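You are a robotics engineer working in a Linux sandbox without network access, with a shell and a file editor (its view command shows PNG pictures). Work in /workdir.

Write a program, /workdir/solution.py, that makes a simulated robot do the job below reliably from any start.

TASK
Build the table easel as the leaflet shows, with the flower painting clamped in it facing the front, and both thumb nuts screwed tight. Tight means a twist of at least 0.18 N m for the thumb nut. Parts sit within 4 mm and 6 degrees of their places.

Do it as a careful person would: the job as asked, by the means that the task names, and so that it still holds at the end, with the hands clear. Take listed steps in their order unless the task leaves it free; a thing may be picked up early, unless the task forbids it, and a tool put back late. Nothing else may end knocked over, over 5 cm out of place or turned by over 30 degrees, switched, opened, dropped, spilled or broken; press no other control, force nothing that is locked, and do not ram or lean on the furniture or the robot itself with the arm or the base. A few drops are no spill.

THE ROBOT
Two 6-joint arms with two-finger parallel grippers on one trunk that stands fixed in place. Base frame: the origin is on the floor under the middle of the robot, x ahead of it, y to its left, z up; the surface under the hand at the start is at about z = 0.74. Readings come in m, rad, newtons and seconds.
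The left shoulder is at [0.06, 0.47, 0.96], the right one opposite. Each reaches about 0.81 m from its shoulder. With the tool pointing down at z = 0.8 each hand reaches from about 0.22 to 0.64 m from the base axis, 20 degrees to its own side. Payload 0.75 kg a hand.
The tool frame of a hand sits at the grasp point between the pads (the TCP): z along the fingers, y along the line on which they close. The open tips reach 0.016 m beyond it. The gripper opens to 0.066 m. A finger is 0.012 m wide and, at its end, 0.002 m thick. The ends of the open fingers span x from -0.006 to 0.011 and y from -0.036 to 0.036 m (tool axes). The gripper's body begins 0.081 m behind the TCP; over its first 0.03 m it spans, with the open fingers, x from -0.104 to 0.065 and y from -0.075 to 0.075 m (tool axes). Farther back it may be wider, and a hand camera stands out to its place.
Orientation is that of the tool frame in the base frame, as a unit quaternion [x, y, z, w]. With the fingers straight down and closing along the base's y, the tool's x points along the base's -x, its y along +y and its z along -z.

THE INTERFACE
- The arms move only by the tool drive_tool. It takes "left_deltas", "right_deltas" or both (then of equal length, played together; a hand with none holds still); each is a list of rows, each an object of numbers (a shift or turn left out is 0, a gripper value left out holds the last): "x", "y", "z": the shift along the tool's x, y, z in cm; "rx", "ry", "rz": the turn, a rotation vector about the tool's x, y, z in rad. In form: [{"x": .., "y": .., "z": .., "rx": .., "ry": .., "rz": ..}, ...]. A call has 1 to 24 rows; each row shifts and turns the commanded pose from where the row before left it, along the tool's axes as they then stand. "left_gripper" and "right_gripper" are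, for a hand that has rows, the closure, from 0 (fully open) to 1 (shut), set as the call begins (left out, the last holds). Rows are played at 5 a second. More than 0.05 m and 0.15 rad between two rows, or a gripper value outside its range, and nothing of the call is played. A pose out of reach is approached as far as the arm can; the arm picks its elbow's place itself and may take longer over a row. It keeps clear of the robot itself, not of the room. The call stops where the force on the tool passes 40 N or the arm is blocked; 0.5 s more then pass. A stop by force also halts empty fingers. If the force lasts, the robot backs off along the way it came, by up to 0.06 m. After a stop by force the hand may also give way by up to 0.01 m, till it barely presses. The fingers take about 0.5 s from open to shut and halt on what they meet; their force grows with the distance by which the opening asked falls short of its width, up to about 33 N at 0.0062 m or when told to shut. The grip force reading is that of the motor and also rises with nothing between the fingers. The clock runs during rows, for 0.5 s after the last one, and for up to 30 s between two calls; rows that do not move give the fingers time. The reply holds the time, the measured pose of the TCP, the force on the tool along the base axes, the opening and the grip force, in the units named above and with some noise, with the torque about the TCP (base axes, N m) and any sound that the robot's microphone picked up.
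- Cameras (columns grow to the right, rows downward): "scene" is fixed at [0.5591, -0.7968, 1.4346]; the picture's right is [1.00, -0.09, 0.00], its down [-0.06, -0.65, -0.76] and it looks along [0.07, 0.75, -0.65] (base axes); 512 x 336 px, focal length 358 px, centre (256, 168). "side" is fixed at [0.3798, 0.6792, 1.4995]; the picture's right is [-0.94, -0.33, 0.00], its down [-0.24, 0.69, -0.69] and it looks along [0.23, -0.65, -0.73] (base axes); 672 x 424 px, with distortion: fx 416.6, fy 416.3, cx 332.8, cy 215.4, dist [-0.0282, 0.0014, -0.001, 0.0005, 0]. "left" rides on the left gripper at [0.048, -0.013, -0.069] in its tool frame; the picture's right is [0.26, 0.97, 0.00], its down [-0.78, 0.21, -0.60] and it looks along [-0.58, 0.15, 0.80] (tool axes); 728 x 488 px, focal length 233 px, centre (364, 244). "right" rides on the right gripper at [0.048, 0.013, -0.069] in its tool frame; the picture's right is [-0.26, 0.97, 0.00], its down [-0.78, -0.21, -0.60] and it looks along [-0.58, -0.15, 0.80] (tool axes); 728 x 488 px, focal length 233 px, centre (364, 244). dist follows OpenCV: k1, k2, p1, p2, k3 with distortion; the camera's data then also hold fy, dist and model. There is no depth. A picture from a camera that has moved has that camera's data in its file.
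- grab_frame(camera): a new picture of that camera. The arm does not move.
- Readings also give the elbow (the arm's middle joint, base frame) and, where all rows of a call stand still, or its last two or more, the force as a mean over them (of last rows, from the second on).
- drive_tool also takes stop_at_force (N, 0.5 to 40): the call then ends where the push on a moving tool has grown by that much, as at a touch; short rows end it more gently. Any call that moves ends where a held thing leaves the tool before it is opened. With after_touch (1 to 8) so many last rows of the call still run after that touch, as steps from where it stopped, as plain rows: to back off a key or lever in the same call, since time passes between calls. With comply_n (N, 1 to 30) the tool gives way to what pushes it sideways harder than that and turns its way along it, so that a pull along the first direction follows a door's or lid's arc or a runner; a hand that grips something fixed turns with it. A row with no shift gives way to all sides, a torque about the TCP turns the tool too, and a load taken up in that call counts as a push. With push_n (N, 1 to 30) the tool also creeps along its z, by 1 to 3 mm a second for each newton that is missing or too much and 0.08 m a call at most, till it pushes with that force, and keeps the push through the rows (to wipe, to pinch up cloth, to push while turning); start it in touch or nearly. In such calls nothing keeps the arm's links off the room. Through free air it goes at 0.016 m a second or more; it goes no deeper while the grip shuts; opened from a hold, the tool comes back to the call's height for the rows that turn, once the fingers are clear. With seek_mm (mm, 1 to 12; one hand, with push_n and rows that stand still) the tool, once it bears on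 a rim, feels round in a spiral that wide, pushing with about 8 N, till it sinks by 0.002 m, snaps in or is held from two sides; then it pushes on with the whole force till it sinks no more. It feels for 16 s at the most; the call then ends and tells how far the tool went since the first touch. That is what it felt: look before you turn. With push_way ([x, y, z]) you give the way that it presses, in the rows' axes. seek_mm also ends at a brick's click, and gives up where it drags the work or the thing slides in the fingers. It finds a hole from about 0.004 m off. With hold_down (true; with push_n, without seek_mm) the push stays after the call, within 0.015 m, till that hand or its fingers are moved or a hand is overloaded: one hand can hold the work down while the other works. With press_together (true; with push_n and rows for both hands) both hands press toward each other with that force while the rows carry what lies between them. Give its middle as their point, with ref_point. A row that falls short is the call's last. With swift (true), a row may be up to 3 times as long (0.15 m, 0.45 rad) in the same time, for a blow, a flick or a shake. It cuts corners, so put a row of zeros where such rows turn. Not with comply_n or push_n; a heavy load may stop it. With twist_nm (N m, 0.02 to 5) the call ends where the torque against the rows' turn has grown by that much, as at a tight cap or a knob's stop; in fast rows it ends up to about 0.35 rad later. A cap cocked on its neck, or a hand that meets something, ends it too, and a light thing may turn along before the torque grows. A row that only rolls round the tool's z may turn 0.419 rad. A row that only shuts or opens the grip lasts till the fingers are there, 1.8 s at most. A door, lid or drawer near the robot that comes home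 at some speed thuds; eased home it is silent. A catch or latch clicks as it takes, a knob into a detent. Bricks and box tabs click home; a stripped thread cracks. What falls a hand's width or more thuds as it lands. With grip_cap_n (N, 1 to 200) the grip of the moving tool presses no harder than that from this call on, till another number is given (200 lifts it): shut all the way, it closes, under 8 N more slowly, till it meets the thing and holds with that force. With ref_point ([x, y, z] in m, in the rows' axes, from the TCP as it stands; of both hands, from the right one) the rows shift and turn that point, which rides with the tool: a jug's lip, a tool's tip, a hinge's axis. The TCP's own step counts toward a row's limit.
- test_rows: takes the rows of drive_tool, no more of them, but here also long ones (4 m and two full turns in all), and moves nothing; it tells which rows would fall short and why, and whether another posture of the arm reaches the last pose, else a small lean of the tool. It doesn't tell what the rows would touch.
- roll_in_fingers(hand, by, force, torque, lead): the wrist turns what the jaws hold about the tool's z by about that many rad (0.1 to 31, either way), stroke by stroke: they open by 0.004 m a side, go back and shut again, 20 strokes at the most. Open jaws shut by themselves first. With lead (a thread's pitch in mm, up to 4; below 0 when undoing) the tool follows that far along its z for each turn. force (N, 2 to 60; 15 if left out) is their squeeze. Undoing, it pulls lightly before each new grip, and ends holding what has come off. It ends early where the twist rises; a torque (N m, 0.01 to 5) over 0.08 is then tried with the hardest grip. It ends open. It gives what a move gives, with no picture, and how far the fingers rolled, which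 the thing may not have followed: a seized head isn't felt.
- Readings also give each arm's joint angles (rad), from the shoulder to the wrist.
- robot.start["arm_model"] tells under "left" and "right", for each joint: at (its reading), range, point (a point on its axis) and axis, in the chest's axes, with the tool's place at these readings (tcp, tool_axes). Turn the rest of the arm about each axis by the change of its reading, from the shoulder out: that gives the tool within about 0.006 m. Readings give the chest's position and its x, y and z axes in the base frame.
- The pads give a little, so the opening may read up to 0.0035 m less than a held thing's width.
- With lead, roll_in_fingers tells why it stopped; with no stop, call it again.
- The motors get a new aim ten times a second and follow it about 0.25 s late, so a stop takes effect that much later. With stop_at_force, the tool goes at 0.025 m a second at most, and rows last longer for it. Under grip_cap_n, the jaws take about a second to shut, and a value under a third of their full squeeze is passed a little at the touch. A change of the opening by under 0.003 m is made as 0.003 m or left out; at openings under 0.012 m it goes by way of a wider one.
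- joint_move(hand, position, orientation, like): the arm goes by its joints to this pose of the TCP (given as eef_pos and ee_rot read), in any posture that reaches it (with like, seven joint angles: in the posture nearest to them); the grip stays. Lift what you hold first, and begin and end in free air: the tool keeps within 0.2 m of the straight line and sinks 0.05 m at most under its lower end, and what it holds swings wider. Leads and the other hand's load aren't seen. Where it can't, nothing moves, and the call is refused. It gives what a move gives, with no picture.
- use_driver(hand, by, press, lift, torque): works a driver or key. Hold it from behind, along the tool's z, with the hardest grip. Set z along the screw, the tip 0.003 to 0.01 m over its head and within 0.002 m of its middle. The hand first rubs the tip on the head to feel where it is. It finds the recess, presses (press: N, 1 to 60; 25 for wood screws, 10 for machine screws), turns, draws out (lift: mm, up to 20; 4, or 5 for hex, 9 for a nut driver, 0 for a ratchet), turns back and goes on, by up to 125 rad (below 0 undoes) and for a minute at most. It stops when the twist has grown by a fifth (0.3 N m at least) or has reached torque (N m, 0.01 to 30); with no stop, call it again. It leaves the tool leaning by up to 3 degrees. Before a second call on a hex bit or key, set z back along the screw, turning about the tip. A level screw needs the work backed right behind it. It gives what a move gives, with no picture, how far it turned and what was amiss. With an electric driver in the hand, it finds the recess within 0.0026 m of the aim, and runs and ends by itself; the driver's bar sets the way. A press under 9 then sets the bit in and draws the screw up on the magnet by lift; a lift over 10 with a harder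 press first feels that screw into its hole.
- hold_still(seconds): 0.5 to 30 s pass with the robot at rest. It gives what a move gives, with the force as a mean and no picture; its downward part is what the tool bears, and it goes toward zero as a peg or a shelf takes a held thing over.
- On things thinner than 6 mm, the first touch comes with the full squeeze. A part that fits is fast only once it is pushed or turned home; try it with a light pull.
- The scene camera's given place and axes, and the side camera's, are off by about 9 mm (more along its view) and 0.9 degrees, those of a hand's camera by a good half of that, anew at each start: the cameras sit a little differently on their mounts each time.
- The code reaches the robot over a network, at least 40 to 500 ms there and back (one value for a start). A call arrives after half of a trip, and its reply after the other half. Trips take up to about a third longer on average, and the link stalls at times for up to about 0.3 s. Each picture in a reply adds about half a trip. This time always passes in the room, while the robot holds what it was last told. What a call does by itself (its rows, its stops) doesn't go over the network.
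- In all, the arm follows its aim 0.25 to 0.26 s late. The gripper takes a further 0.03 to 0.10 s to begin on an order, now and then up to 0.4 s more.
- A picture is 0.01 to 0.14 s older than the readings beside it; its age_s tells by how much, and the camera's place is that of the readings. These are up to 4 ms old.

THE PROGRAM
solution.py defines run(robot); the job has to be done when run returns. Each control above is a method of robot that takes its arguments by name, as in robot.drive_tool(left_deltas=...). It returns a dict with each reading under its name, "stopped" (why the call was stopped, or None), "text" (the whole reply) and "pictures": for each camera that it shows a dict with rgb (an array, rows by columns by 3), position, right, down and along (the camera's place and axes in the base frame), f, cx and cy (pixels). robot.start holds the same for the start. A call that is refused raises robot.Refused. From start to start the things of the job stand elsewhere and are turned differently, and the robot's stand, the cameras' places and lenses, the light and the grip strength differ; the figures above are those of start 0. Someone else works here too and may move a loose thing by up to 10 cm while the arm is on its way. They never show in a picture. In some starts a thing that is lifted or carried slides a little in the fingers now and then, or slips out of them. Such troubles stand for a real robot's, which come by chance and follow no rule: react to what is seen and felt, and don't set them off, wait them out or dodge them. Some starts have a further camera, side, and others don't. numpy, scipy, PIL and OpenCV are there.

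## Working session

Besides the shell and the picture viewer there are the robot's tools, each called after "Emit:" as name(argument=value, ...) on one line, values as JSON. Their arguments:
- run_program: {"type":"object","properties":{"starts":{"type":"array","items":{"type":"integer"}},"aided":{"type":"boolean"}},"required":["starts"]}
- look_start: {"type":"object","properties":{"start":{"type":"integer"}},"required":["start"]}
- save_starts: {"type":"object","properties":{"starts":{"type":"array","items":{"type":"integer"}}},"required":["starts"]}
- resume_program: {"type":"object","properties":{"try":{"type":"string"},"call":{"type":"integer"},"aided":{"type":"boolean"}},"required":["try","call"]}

Start 0 reads:
time_s: 0.0
left_eef_pos: [0.2798, 0.0751, 1.0779]
left_ee_rot: [0.001, 1.0, 0.01, -0.006]
left_wrist_force: [0.3, 0.1, 0.0]
left_wrist_torque: [-0.02, 0.02, 0.03]
left_opening: 0.0659
left_grip_force: 0.1
left_joint angles: [1.063, 0.363, 0.0, 1.012, 0.002, 1.789, 1.059]
left_elbow: [0.139, 0.3279, 1.219]
right_eef_pos: [0.3838, -0.2462, 1.0595]
right_ee_rot: [-0.002, 1.0, -0.006, -0.01]
right_wrist_force: [-1.0, 0.7, -0.3]
right_wrist_torque: [0.04, 0.0, 0.02]
right_opening: 0.0659
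right_grip_force: 0.1
right_joint angles: [0.604, 0.131, 0.0, 1.407, 0.0, 1.625, 0.6]
right_elbow: [0.141, -0.4138, 1.25]
chest position: [-0.0001, -0.0001, 0.9597]
chest axes: [[1.0, 0.0, 0.0], [0.0, 1.0, 0.0], [0.0, 0.0, 1.0]]
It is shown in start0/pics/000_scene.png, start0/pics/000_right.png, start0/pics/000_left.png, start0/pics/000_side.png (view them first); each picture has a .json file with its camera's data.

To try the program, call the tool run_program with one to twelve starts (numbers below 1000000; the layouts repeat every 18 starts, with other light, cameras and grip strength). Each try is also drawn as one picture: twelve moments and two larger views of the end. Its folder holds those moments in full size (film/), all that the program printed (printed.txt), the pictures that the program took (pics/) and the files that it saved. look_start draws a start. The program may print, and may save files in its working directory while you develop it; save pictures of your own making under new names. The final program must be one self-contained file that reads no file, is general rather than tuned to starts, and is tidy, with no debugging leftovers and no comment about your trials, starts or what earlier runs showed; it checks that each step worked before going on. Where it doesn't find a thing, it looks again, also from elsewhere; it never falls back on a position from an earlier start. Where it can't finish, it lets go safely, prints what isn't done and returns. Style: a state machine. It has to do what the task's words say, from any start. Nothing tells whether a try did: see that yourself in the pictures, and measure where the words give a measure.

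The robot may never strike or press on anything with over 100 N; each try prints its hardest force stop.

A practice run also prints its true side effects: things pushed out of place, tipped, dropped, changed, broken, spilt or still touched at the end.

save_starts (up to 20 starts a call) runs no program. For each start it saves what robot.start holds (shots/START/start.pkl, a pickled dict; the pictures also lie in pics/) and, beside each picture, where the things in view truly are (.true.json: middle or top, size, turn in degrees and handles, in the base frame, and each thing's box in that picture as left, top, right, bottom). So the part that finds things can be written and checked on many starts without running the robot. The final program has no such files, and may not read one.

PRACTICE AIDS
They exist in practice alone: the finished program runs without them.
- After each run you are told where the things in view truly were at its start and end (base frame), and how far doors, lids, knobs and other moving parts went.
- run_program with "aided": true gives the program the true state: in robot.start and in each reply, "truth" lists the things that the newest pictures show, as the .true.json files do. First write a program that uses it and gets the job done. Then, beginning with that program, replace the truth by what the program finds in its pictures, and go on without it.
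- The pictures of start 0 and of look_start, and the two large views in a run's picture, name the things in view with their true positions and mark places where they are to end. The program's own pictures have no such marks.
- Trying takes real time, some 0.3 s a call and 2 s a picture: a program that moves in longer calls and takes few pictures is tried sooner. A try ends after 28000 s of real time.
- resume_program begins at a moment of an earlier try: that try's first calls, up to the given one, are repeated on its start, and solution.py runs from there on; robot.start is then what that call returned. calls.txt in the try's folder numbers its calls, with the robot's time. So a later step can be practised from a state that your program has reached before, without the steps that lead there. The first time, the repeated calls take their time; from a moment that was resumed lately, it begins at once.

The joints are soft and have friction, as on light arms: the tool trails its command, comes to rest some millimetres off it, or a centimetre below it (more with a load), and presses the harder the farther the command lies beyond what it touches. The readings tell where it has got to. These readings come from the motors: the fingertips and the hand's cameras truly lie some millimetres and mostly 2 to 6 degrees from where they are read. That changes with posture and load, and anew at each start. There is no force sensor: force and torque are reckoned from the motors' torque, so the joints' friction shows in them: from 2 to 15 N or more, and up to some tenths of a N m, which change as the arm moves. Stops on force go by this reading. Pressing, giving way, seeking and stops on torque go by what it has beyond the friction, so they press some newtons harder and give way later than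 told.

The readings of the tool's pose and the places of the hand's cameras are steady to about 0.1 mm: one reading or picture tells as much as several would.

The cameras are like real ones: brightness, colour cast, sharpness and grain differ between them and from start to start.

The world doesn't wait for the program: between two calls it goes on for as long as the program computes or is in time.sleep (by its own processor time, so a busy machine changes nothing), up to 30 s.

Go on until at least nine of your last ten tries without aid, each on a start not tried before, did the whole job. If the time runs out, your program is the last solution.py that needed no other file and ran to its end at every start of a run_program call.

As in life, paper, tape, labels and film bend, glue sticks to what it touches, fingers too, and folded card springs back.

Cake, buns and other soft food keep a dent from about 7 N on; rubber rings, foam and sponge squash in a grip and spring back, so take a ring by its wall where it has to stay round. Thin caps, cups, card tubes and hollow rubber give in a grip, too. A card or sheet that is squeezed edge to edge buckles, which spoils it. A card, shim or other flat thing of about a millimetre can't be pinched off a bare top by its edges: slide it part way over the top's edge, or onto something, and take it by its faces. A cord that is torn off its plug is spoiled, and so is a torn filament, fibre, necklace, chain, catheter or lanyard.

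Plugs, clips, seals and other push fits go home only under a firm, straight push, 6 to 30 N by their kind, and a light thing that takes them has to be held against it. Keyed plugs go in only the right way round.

```bash
cd /workdir && ls -laR . | head -50 && cat start0/pics/*.json | head -200; nproc; free -g; python3 -c "import cv2, scipy, numpy; print(cv2.__version__, scipy.__version__, numpy.__version__)"; pip list 2>/dev/null
```

```text
.:
total 16
drwxr-xr-x  4 agent agent 4096 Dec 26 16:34 .
drwxr-xr-x 22 root  root  4096 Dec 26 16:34 ..
drwxr-xr-x  2 agent agent 4096 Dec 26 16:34 pics
drwxr-xr-x  3 agent agent 4096 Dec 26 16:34 start0

./pics:
total 8
drwxr-xr-x 2 agent agent 4096 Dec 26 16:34 .
drwxr-xr-x 4 agent agent 4096 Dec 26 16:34 ..

./start0:
total 12
drwxr-xr-x 3 agent agent 4096 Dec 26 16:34 .
drwxr-xr-x 4 agent agent 4096 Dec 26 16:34 ..
drwxr-xr-x 2 agent agent 4096 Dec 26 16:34 pics

./start0/pics:
total 1752
drwxr-xr-x 2 agent agent   4096 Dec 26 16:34 .
drwxr-xr-x 3 agent agent   4096 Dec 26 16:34 ..
-rw-r--r-- 1 agent agent    196 Jan  1  1970 000_left.json
-rw-r--r-- 1 agent agent 539637 Jan  1  1970 000_left.png
-rw-r--r-- 1 agent agent    199 Jan  1  1970 000_right.json
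-rw-r--r-- 1 agent agent 455344 Jan  1  1970 000_right.png
-rw-r--r-- 1 agent agent    199 Jan  1  1970 000_scene.json
-rw-r--r-- 1 agent agent 285972 Jan  1  1970 000_scene.png
-rw-r--r-- 1 agent agent    276 Jan  1  1970 000_side.json
-rw-r--r-- 1 agent agent 482635 Jan  1  1970 000_side.png
{"position": [0.2328, 0.0618, 1.148], "right": [-0.2536, 0.9671, 0.0222], "down": [0.7828, 0.1917, 0.592], "along": [0.5683, 0.1675, -0.8056], "f": 233.3, "cx": 364.0, "cy": 244.0, "age_s": 0.039}{"position": [0.337, -0.2336, 1.1291], "right": [0.2534, 0.9673, -0.0157], "down": [0.7867, -0.1965, 0.5851], "along": [0.5629, -0.1606, -0.8108], "f": 233.3, "cx": 364.0, "cy": 244.0, "age_s": 0.03}{"position": [0.5591, -0.7968, 1.4346], "right": [0.9955, -0.0945, 0.0], "down": [-0.0619, -0.6519, -0.7558], "along": [0.0714, 0.7524, -0.6549], "f": 357.9, "cx": 256.0, "cy": 168.0, "age_s": 0.077}{"position": [0.3798, 0.6792, 1.4995], "right": [-0.9446, -0.3283, 0.0], "down": [-0.2388, 0.687, -0.6863], "along": [0.2253, -0.6483, -0.7273], "f": 416.6, "cx": 332.8, "cy": 215.4, "fy": 416.3, "dist": [-0.0282, 0.0014, -0.001, 0.0005, 0], "model": "radial", "age_s": 0.105}2
               total        used        free      shared  buff/cache   available
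Mem:               3           0           3           0           0           3
Swap:              0           0           0
4.12.0 1.16.1 2.3.5
```

View /workdir/start0/pics/000_scene.png

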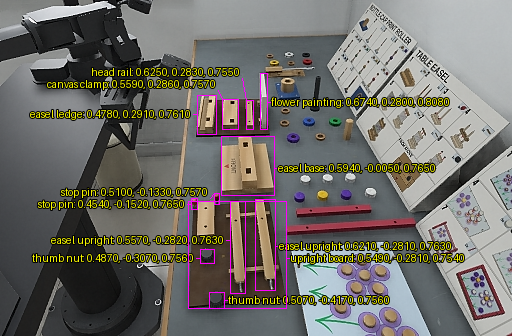

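View /workdir/start0/pics/000_right.png

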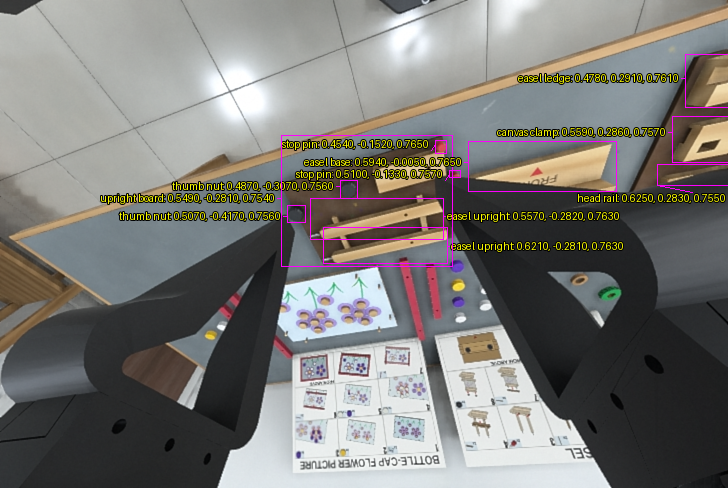

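View /workdir/start0/pics/000_left.png

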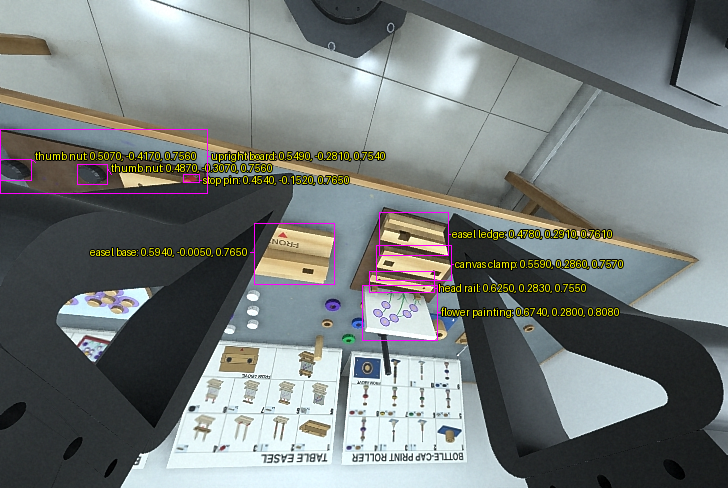

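View /workdir/start0/pics/000_side.png

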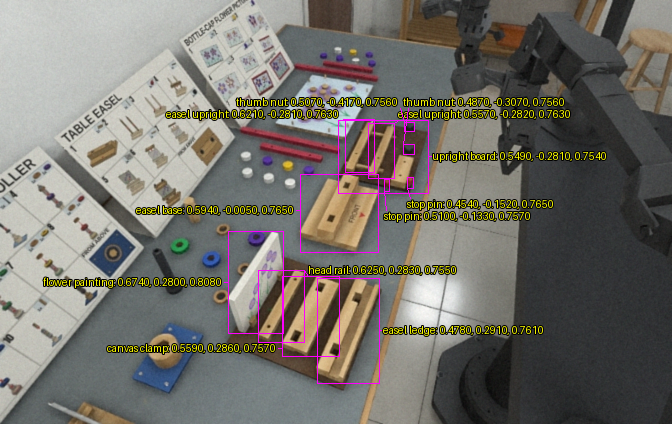

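Emit:
save_starts(starts=[0,1,2,3,4,5,6,7,8,9,10,11,12,13,14,15,16,17])

```text
shots/0: start.pkl, pics/000_scene.true.json, pics/000_right.true.json, pics/000_left.true.json, pics/000_side.true.json
shots/1: start.pkl, pics/000_scene.true.json, pics/000_right.true.json, pics/000_left.true.json, pics/000_side.true.json
shots/2: start.pkl, pics/000_scene.true.json, pics/000_right.true.json, pics/000_left.true.json, pics/000_side.true.json
shots/3: start.pkl, pics/000_scene.true.json, pics/000_right.true.json, pics/000_left.true.json, pics/000_side.true.json
shots/4: start.pkl, pics/000_scene.true.json, pics/000_right.true.json, pics/000_left.true.json, pics/000_side.true.json
shots/5: start.pkl, pics/000_scene.true.json, pics/000_right.true.json, pics/000_left.true.json, pics/000_side.true.json
shots/6: start.pkl, pics/000_scene.true.json, pics/000_right.true.json, pics/000_left.true.json, pics/000_side.true.json
shots/7: start.pkl, pics/000_scene.true.json, pics/000_right.true.json, pics/000_left.true.json, pics/000_side.true.json
shots/8: start.pkl, pics/000_scene.true.json, pics/000_right.true.json, pics/000_left.true.json, pics/000_side.true.json
shots/9: start.pkl, pics/000_scene.true.json, pics/000_right.true.json, pics/000_left.true.json, pics/000_side.true.json
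shots/10: start.pkl, pics/000_scene.true.json, pics/000_right.true.json, pics/000_left.true.json, pics/000_side.true.json
shots/11: start.pkl, pics/000_scene.true.json, pics/000_right.true.json, pics/000_left.true.json, pics/000_side.true.json
shots/12: start.pkl, pics/000_scene.true.json, pics/000_right.true.json, pics/000_left.true.json, pics/000_side.true.json
shots/13: start.pkl, pics/000_scene.true.json, pics/000_right.true.json, pics/000_left.true.json, pics/000_side.true.json
shots/14: start.pkl, pics/000_scene.true.json, pics/000_right.true.json, pics/000_left.true.json, pics/000_side.true.json
shots/15: start.pkl, pics/000_scene.true.json, pics/000_right.true.json, pics/000_left.true.json, pics/000_side.true.json
shots/16: start.pkl, pics/000_scene.true.json, pics/000_right.true.json, pics/000_left.true.json, pics/000_side.true.json
shots/17: start.pkl, pics/000_scene.true.json, pics/000_right.true.json, pics/000_left.true.json, pics/000_side.true.json
```

```bash
cd /workdir && ls -la shots/0 shots/0/pics && cat shots/0/pics/000_scene.true.json && python3 -c "
import pickle
s=pickle.load(open('shots/0/start.pkl','rb'))
for k,v in s.items():
    if k=='pictures':
        for c,p in v.items(): print(c,{a:(b if a!='rgb' else b.shape) for a,b in p.items()})
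    else: print(k,v)
"
```

```text
shots/0:
total 3440
drwxr-xr-x  3 agent agent    4096 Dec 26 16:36 .
drwxr-xr-x 20 agent agent    4096 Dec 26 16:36 ..
drwxr-xr-x  2 agent agent    4096 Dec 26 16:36 pics
-rw-r--r--  1 agent agent 3507630 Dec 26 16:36 start.pkl

shots/0/pics:
total 1772
drwxr-xr-x 2 agent agent   4096 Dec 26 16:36 .
drwxr-xr-x 3 agent agent   4096 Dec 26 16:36 ..
-rw-r--r-- 1 agent agent    196 Jan  1  1970 000_left.json
-rw-r--r-- 1 agent agent 550562 Jan  1  1970 000_left.png
-rw-r--r-- 1 agent agent   2001 Jan  1  1970 000_left.true.json
-rw-r--r-- 1 agent agent    199 Jan  1  1970 000_right.json
-rw-r--r-- 1 agent agent 456374 Jan  1  1970 000_right.png
-rw-r--r-- 1 agent agent   2064 Jan  1  1970 000_right.true.json
-rw-r--r-- 1 agent agent    199 Jan  1  1970 000_scene.json
-rw-r--r-- 1 agent agent 271660 Jan  1  1970 000_scene.png
-rw-r--r-- 1 agent agent   2091 Jan  1  1970 000_scene.true.json
-rw-r--r-- 1 agent agent    276 Jan  1  1970 000_side.json
-rw-r--r-- 1 agent agent 485232 Jan  1  1970 000_side.png
-rw-r--r-- 1 agent agent   2094 Jan  1  1970 000_side.true.json
{"time_s": 0.0, "things": [{"name": "easel upright", "centre": [0.557, -0.282, 0.763], "size": [0.022, 0.014, 0.255], "yaw": -180.0, "tilt": 90, "foot_top_z": [0.756, 0.77], "box": [230, 201, 245, 293]}, {"name": "stop pin", "centre": [0.454, -0.152, 0.765], "size": [0.013, 0.013, 0.034], "yaw": 72.0, "tilt": 0, "foot_top_z": [0.748, 0.782], "box": [191, 198, 197, 209]}, {"name": "easel upright", "centre": [0.621, -0.281, 0.763], "size": [0.022, 0.014, 0.255], "yaw": -180.0, "tilt": 90, "foot_top_z": [0.756, 0.77], "box": [255, 199, 275, 290]}, {"name": "stop pin", "centre": [0.51, -0.133, 0.757], "size": [0.013, 0.013, 0.034], "yaw": 164.0, "tilt": 0, "foot_top_z": [0.74, 0.774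], "box": [214, 193, 219, 204]}, {"name": "easel ledge", "centre": [0.478, 0.291, 0.761], "size": [0.21, 0.051, 0.026], "yaw": -93.0, "tilt": 0, "foot_top_z": [0.748, 0.774], "box": [197, 95, 216, 134]}, {"name": "flower painting", "centre": [0.674, 0.28, 0.808], "size": [0.17, 0.015, 0.12], "yaw": -93.0, "tilt": 0, "foot_top_z": [0.748, 0.868], "box": [260, 73, 267, 129]}, {"name": "canvas clamp", "centre": [0.559, 0.286, 0.757], "size": [0.166, 0.051, 0.018], "yaw": -93.0, "tilt": 0, "foot_top_z": [0.748, 0.766], "box": [222, 99, 238, 129]}, {"name": "head rail", "centre": [0.625, 0.283, 0.755], "size": [0.166, 0.022, 0.014], "yaw": -93.0, "tilt": 0, "foot_top_z": [0.748, 0.762], "box": [246, 100, 253, 129]}, {"name": "thumb nut", "centre": [0.487, -0.307, 0.756], "size": [0.029, 0.029, 0.017], "yaw": 90.0, "tilt": 0, "foot_top_z": [0.748, 0.765], "box": [200, 249, 214, 263]}, {"name": "thumb nut", "centre": [0.507, -0.417, 0.756], "size": [0.029, 0.029, 0.017], "yaw": 84.0, "tilt": 0, "foot_top_z": [0.748, 0.765], "box": [209, 292, 224, 308]}, {"name": "upright board", "centre": [0.549, -0.281, 0.754], "size": [0.28, 0.2, 0.028], "yaw": -90.0, "tilt": 0, "foot_top_z": [0.74, 0.768], "box": [188, 201, 286, 308]}, {"name": "easel base", "centre": [0.594, -0.005, 0.765], "size": [0.2, 0.14, 0.051], "yaw": -90.0, "tilt": 0, "foot_top_z": [0.74, 0.791], "box": [221, 136, 274, 195]}]}stopped None
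text time_s: 0.0
left_eef_pos: [0.2798, 0.0751, 1.0779]
left_ee_rot: [0.001, 1.0, 0.01, -0.006]
left_wrist_force: [0.3, 0.1, 0.0]
left_wrist_torque: [-0.02, 0.02, 0.03]
left_opening: 0.0659
left_grip_force: 0.1
left_joint angles: [1.063, 0.363, 0.0, 1.012, 0.002, 1.789, 1.059]
left_elbow: [0.139, 0.3279, 1.219]
right_eef_pos: [0.3838, -0.2462, 1.0595]
right_ee_rot: [-0.002, 1.0, -0.006, -0.01]
right_wrist_force: [-1.0, 0.7, -0.3]
right_wrist_torque: [0.04, 0.0, 0.02]
right_opening: 0.0659
right_grip_force: 0.1
right_joint angles: [0.604, 0.131, 0.0, 1.407, 0.0, 1.625, 0.6]
right_elbow: [0.141, -0.4138, 1.25]
chest position: [-0.0001, -0.0001, 0.9597]
chest axes: [[1.0, 0.0, 0.0], [0.0, 1.0, 0.0], [0.0, 0.0, 1.0]]
time_s 0.0
left_eef_pos [0.2798, 0.0751, 1.0779]
left_ee_rot [0.001, 1.0, 0.01, -0.006]
left_wrist_force [0.3, 0.1, 0.0]
left_wrist_torque [-0.02, 0.02, 0.03]
left_opening 0.0659
left_grip_force 0.1
left_joint angles [1.063, 0.363, 0.0, 1.012, 0.002, 1.789, 1.059]
left_elbow [0.139, 0.3279, 1.219]
right_eef_pos [0.3838, -0.2462, 1.0595]
right_ee_rot [-0.002, 1.0, -0.006, -0.01]
right_wrist_force [-1.0, 0.7, -0.3]
right_wrist_torque [0.04, 0.0, 0.02]
right_opening 0.0659
right_grip_force 0.1
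right_joint angles [0.604, 0.131, 0.0, 1.407, 0.0, 1.625, 0.6]
right_elbow [0.141, -0.4138, 1.25]
chest position [-0.0001, -0.0001, 0.9597]
chest axes [[1.0, 0.0, 0.0], [0.0, 1.0, 0.0], [0.0, 0.0, 1.0]]
scene {'position': array([ 0.5591, -0.7968,  1.4346]), 'right': array([ 0.9955, -0.0945,  0.    ]), 'down': array([-0.0619, -0.6519, -0.7558]), 'along': array([ 0.0714,  0.7524, -0.6549]), 'f': 357.9, 'cx': 256.0, 'cy': 168.0, 'age_s': 0.077, 'rgb': (336, 512, 3)}
right {'position': array([ 0.337 , -0.2336,  1.1291]), 'right': array([ 0.2534,  0.9673, -0.0157]), 'down': array([ 0.7867, -0.1965,  0.5851]), 'along': array([ 0.5629, -0.1606, -0.8108]), 'f': 233.3, 'cx': 364.0, 'cy': 244.0, 'age_s': 0.03, 'rgb': (488, 728, 3)}
left {'position': array([0.2328, 0.0618, 1.148 ]), 'right': array([-0.2536,  0.9671,  0.0222]), 'down': array([0.7828, 0.1917, 0.592 ]), 'along': array([ 0.5683,  0.1675, -0.8056]), 'f': 233.3, 'cx': 364.0, 'cy': 244.0, 'age_s': 0.039, 'rgb': (488, 728, 3)}
side {'position': array([0.3798, 0.6792, 1.4995]), 'right': array([-0.9446, -0.3283,  0.    ]), 'down': array([-0.2388,  0.687 , -0.6863]), 'along': array([ 0.2253, -0.6483, -0.7273]), 'f': 416.6, 'cx': 332.8, 'cy': 215.4, 'fy': 416.3, 'dist': array([-0.0282,  0.0014, -0.001 ,  0.0005,  0.    ]), 'model': 'radial', 'age_s': 0.105, 'rgb': (424, 672, 3)}
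arm_model {'left': {'at': [1.06203, 0.36303, 0.0, 1.01264, 0.0014, 1.78914, 1.05959], 'range': [[-3.05433, 3.05433], [-1.81514, 1.22173], [0.0, 0.0], [0.03491, 3.10669], [-3.05433, 3.05433], [-1.8326, 2.19911], [-3.05433, 3.05433]], 'point': [[0.06, 0.47, -0.048], [0.06, 0.47, 0.0], [0.06, 0.47, 0.0], [0.139, 0.3283, 0.2593], [0.2346, 0.157, 0.2981], [0.2824, 0.0713, 0.3174], [0.281, 0.0733, 0.2127]], 'axis': [[0.0, 0.0, -1.0], [0.8734, 0.4871, 0.0], [0.0, 0.0, 0.0], [0.8734, 0.4871, 0.0], [-0.4778, 0.8568, -0.1938], [0.8735, 0.4868, -0.0014], [0.0125, -0.0196, 0.9997]], 'slides': [False, False, False, False, False, False, False], 'tcp': [0.2799, 0.0752, 0.1178], 'tool_axes': [[-0.9999, 0.0019, 0.0118], [0.0022, 0.9998, 0.0195], [-0.0117, 0.0196, -0.9997]]}, 'right': {'at': [0.60441, 0.13125, 0.0, 1.40743, 0.0007, 1.6256, 0.60092], 'range': [[-3.05433, 3.05433], [-1.81514, 1.22173], [0.0, 0.0], [0.03491, 3.10669], [-3.05433, 3.05433], [-1.8326, 2.19911], [-3.05433, 3.05433]], 'point': [[0.06, -0.47, -0.0481], [0.06, -0.47, 0.0], [0.06, -0.47, 0.0], [0.1409, -0.4141, 0.2896], [0.3054, -0.3005, 0.296], [0.3876, -0.2437, 0.2992], [0.3856, -0.245, 0.1945]], 'axis': [[0.0, 0.0, 1.0], [-0.5683, 0.8228, 0.0], [0.0, 0.0, 0.0], [-0.5683, 0.8228, 0.0], [0.8224, 0.568, 0.032], [-0.5683, 0.8228, 0.0006], [-0.0191, -0.0125, -0.9997]], 'slides': [False, False, False, False, False, False, False], 'tcp': [0.3838, -0.2462, 0.0995], 'tool_axes': [[-0.9998, -0.0026, 0.0184], [-0.0029, 0.9999, -0.0124], [-0.0183, -0.0125, -0.9998]]}}
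```

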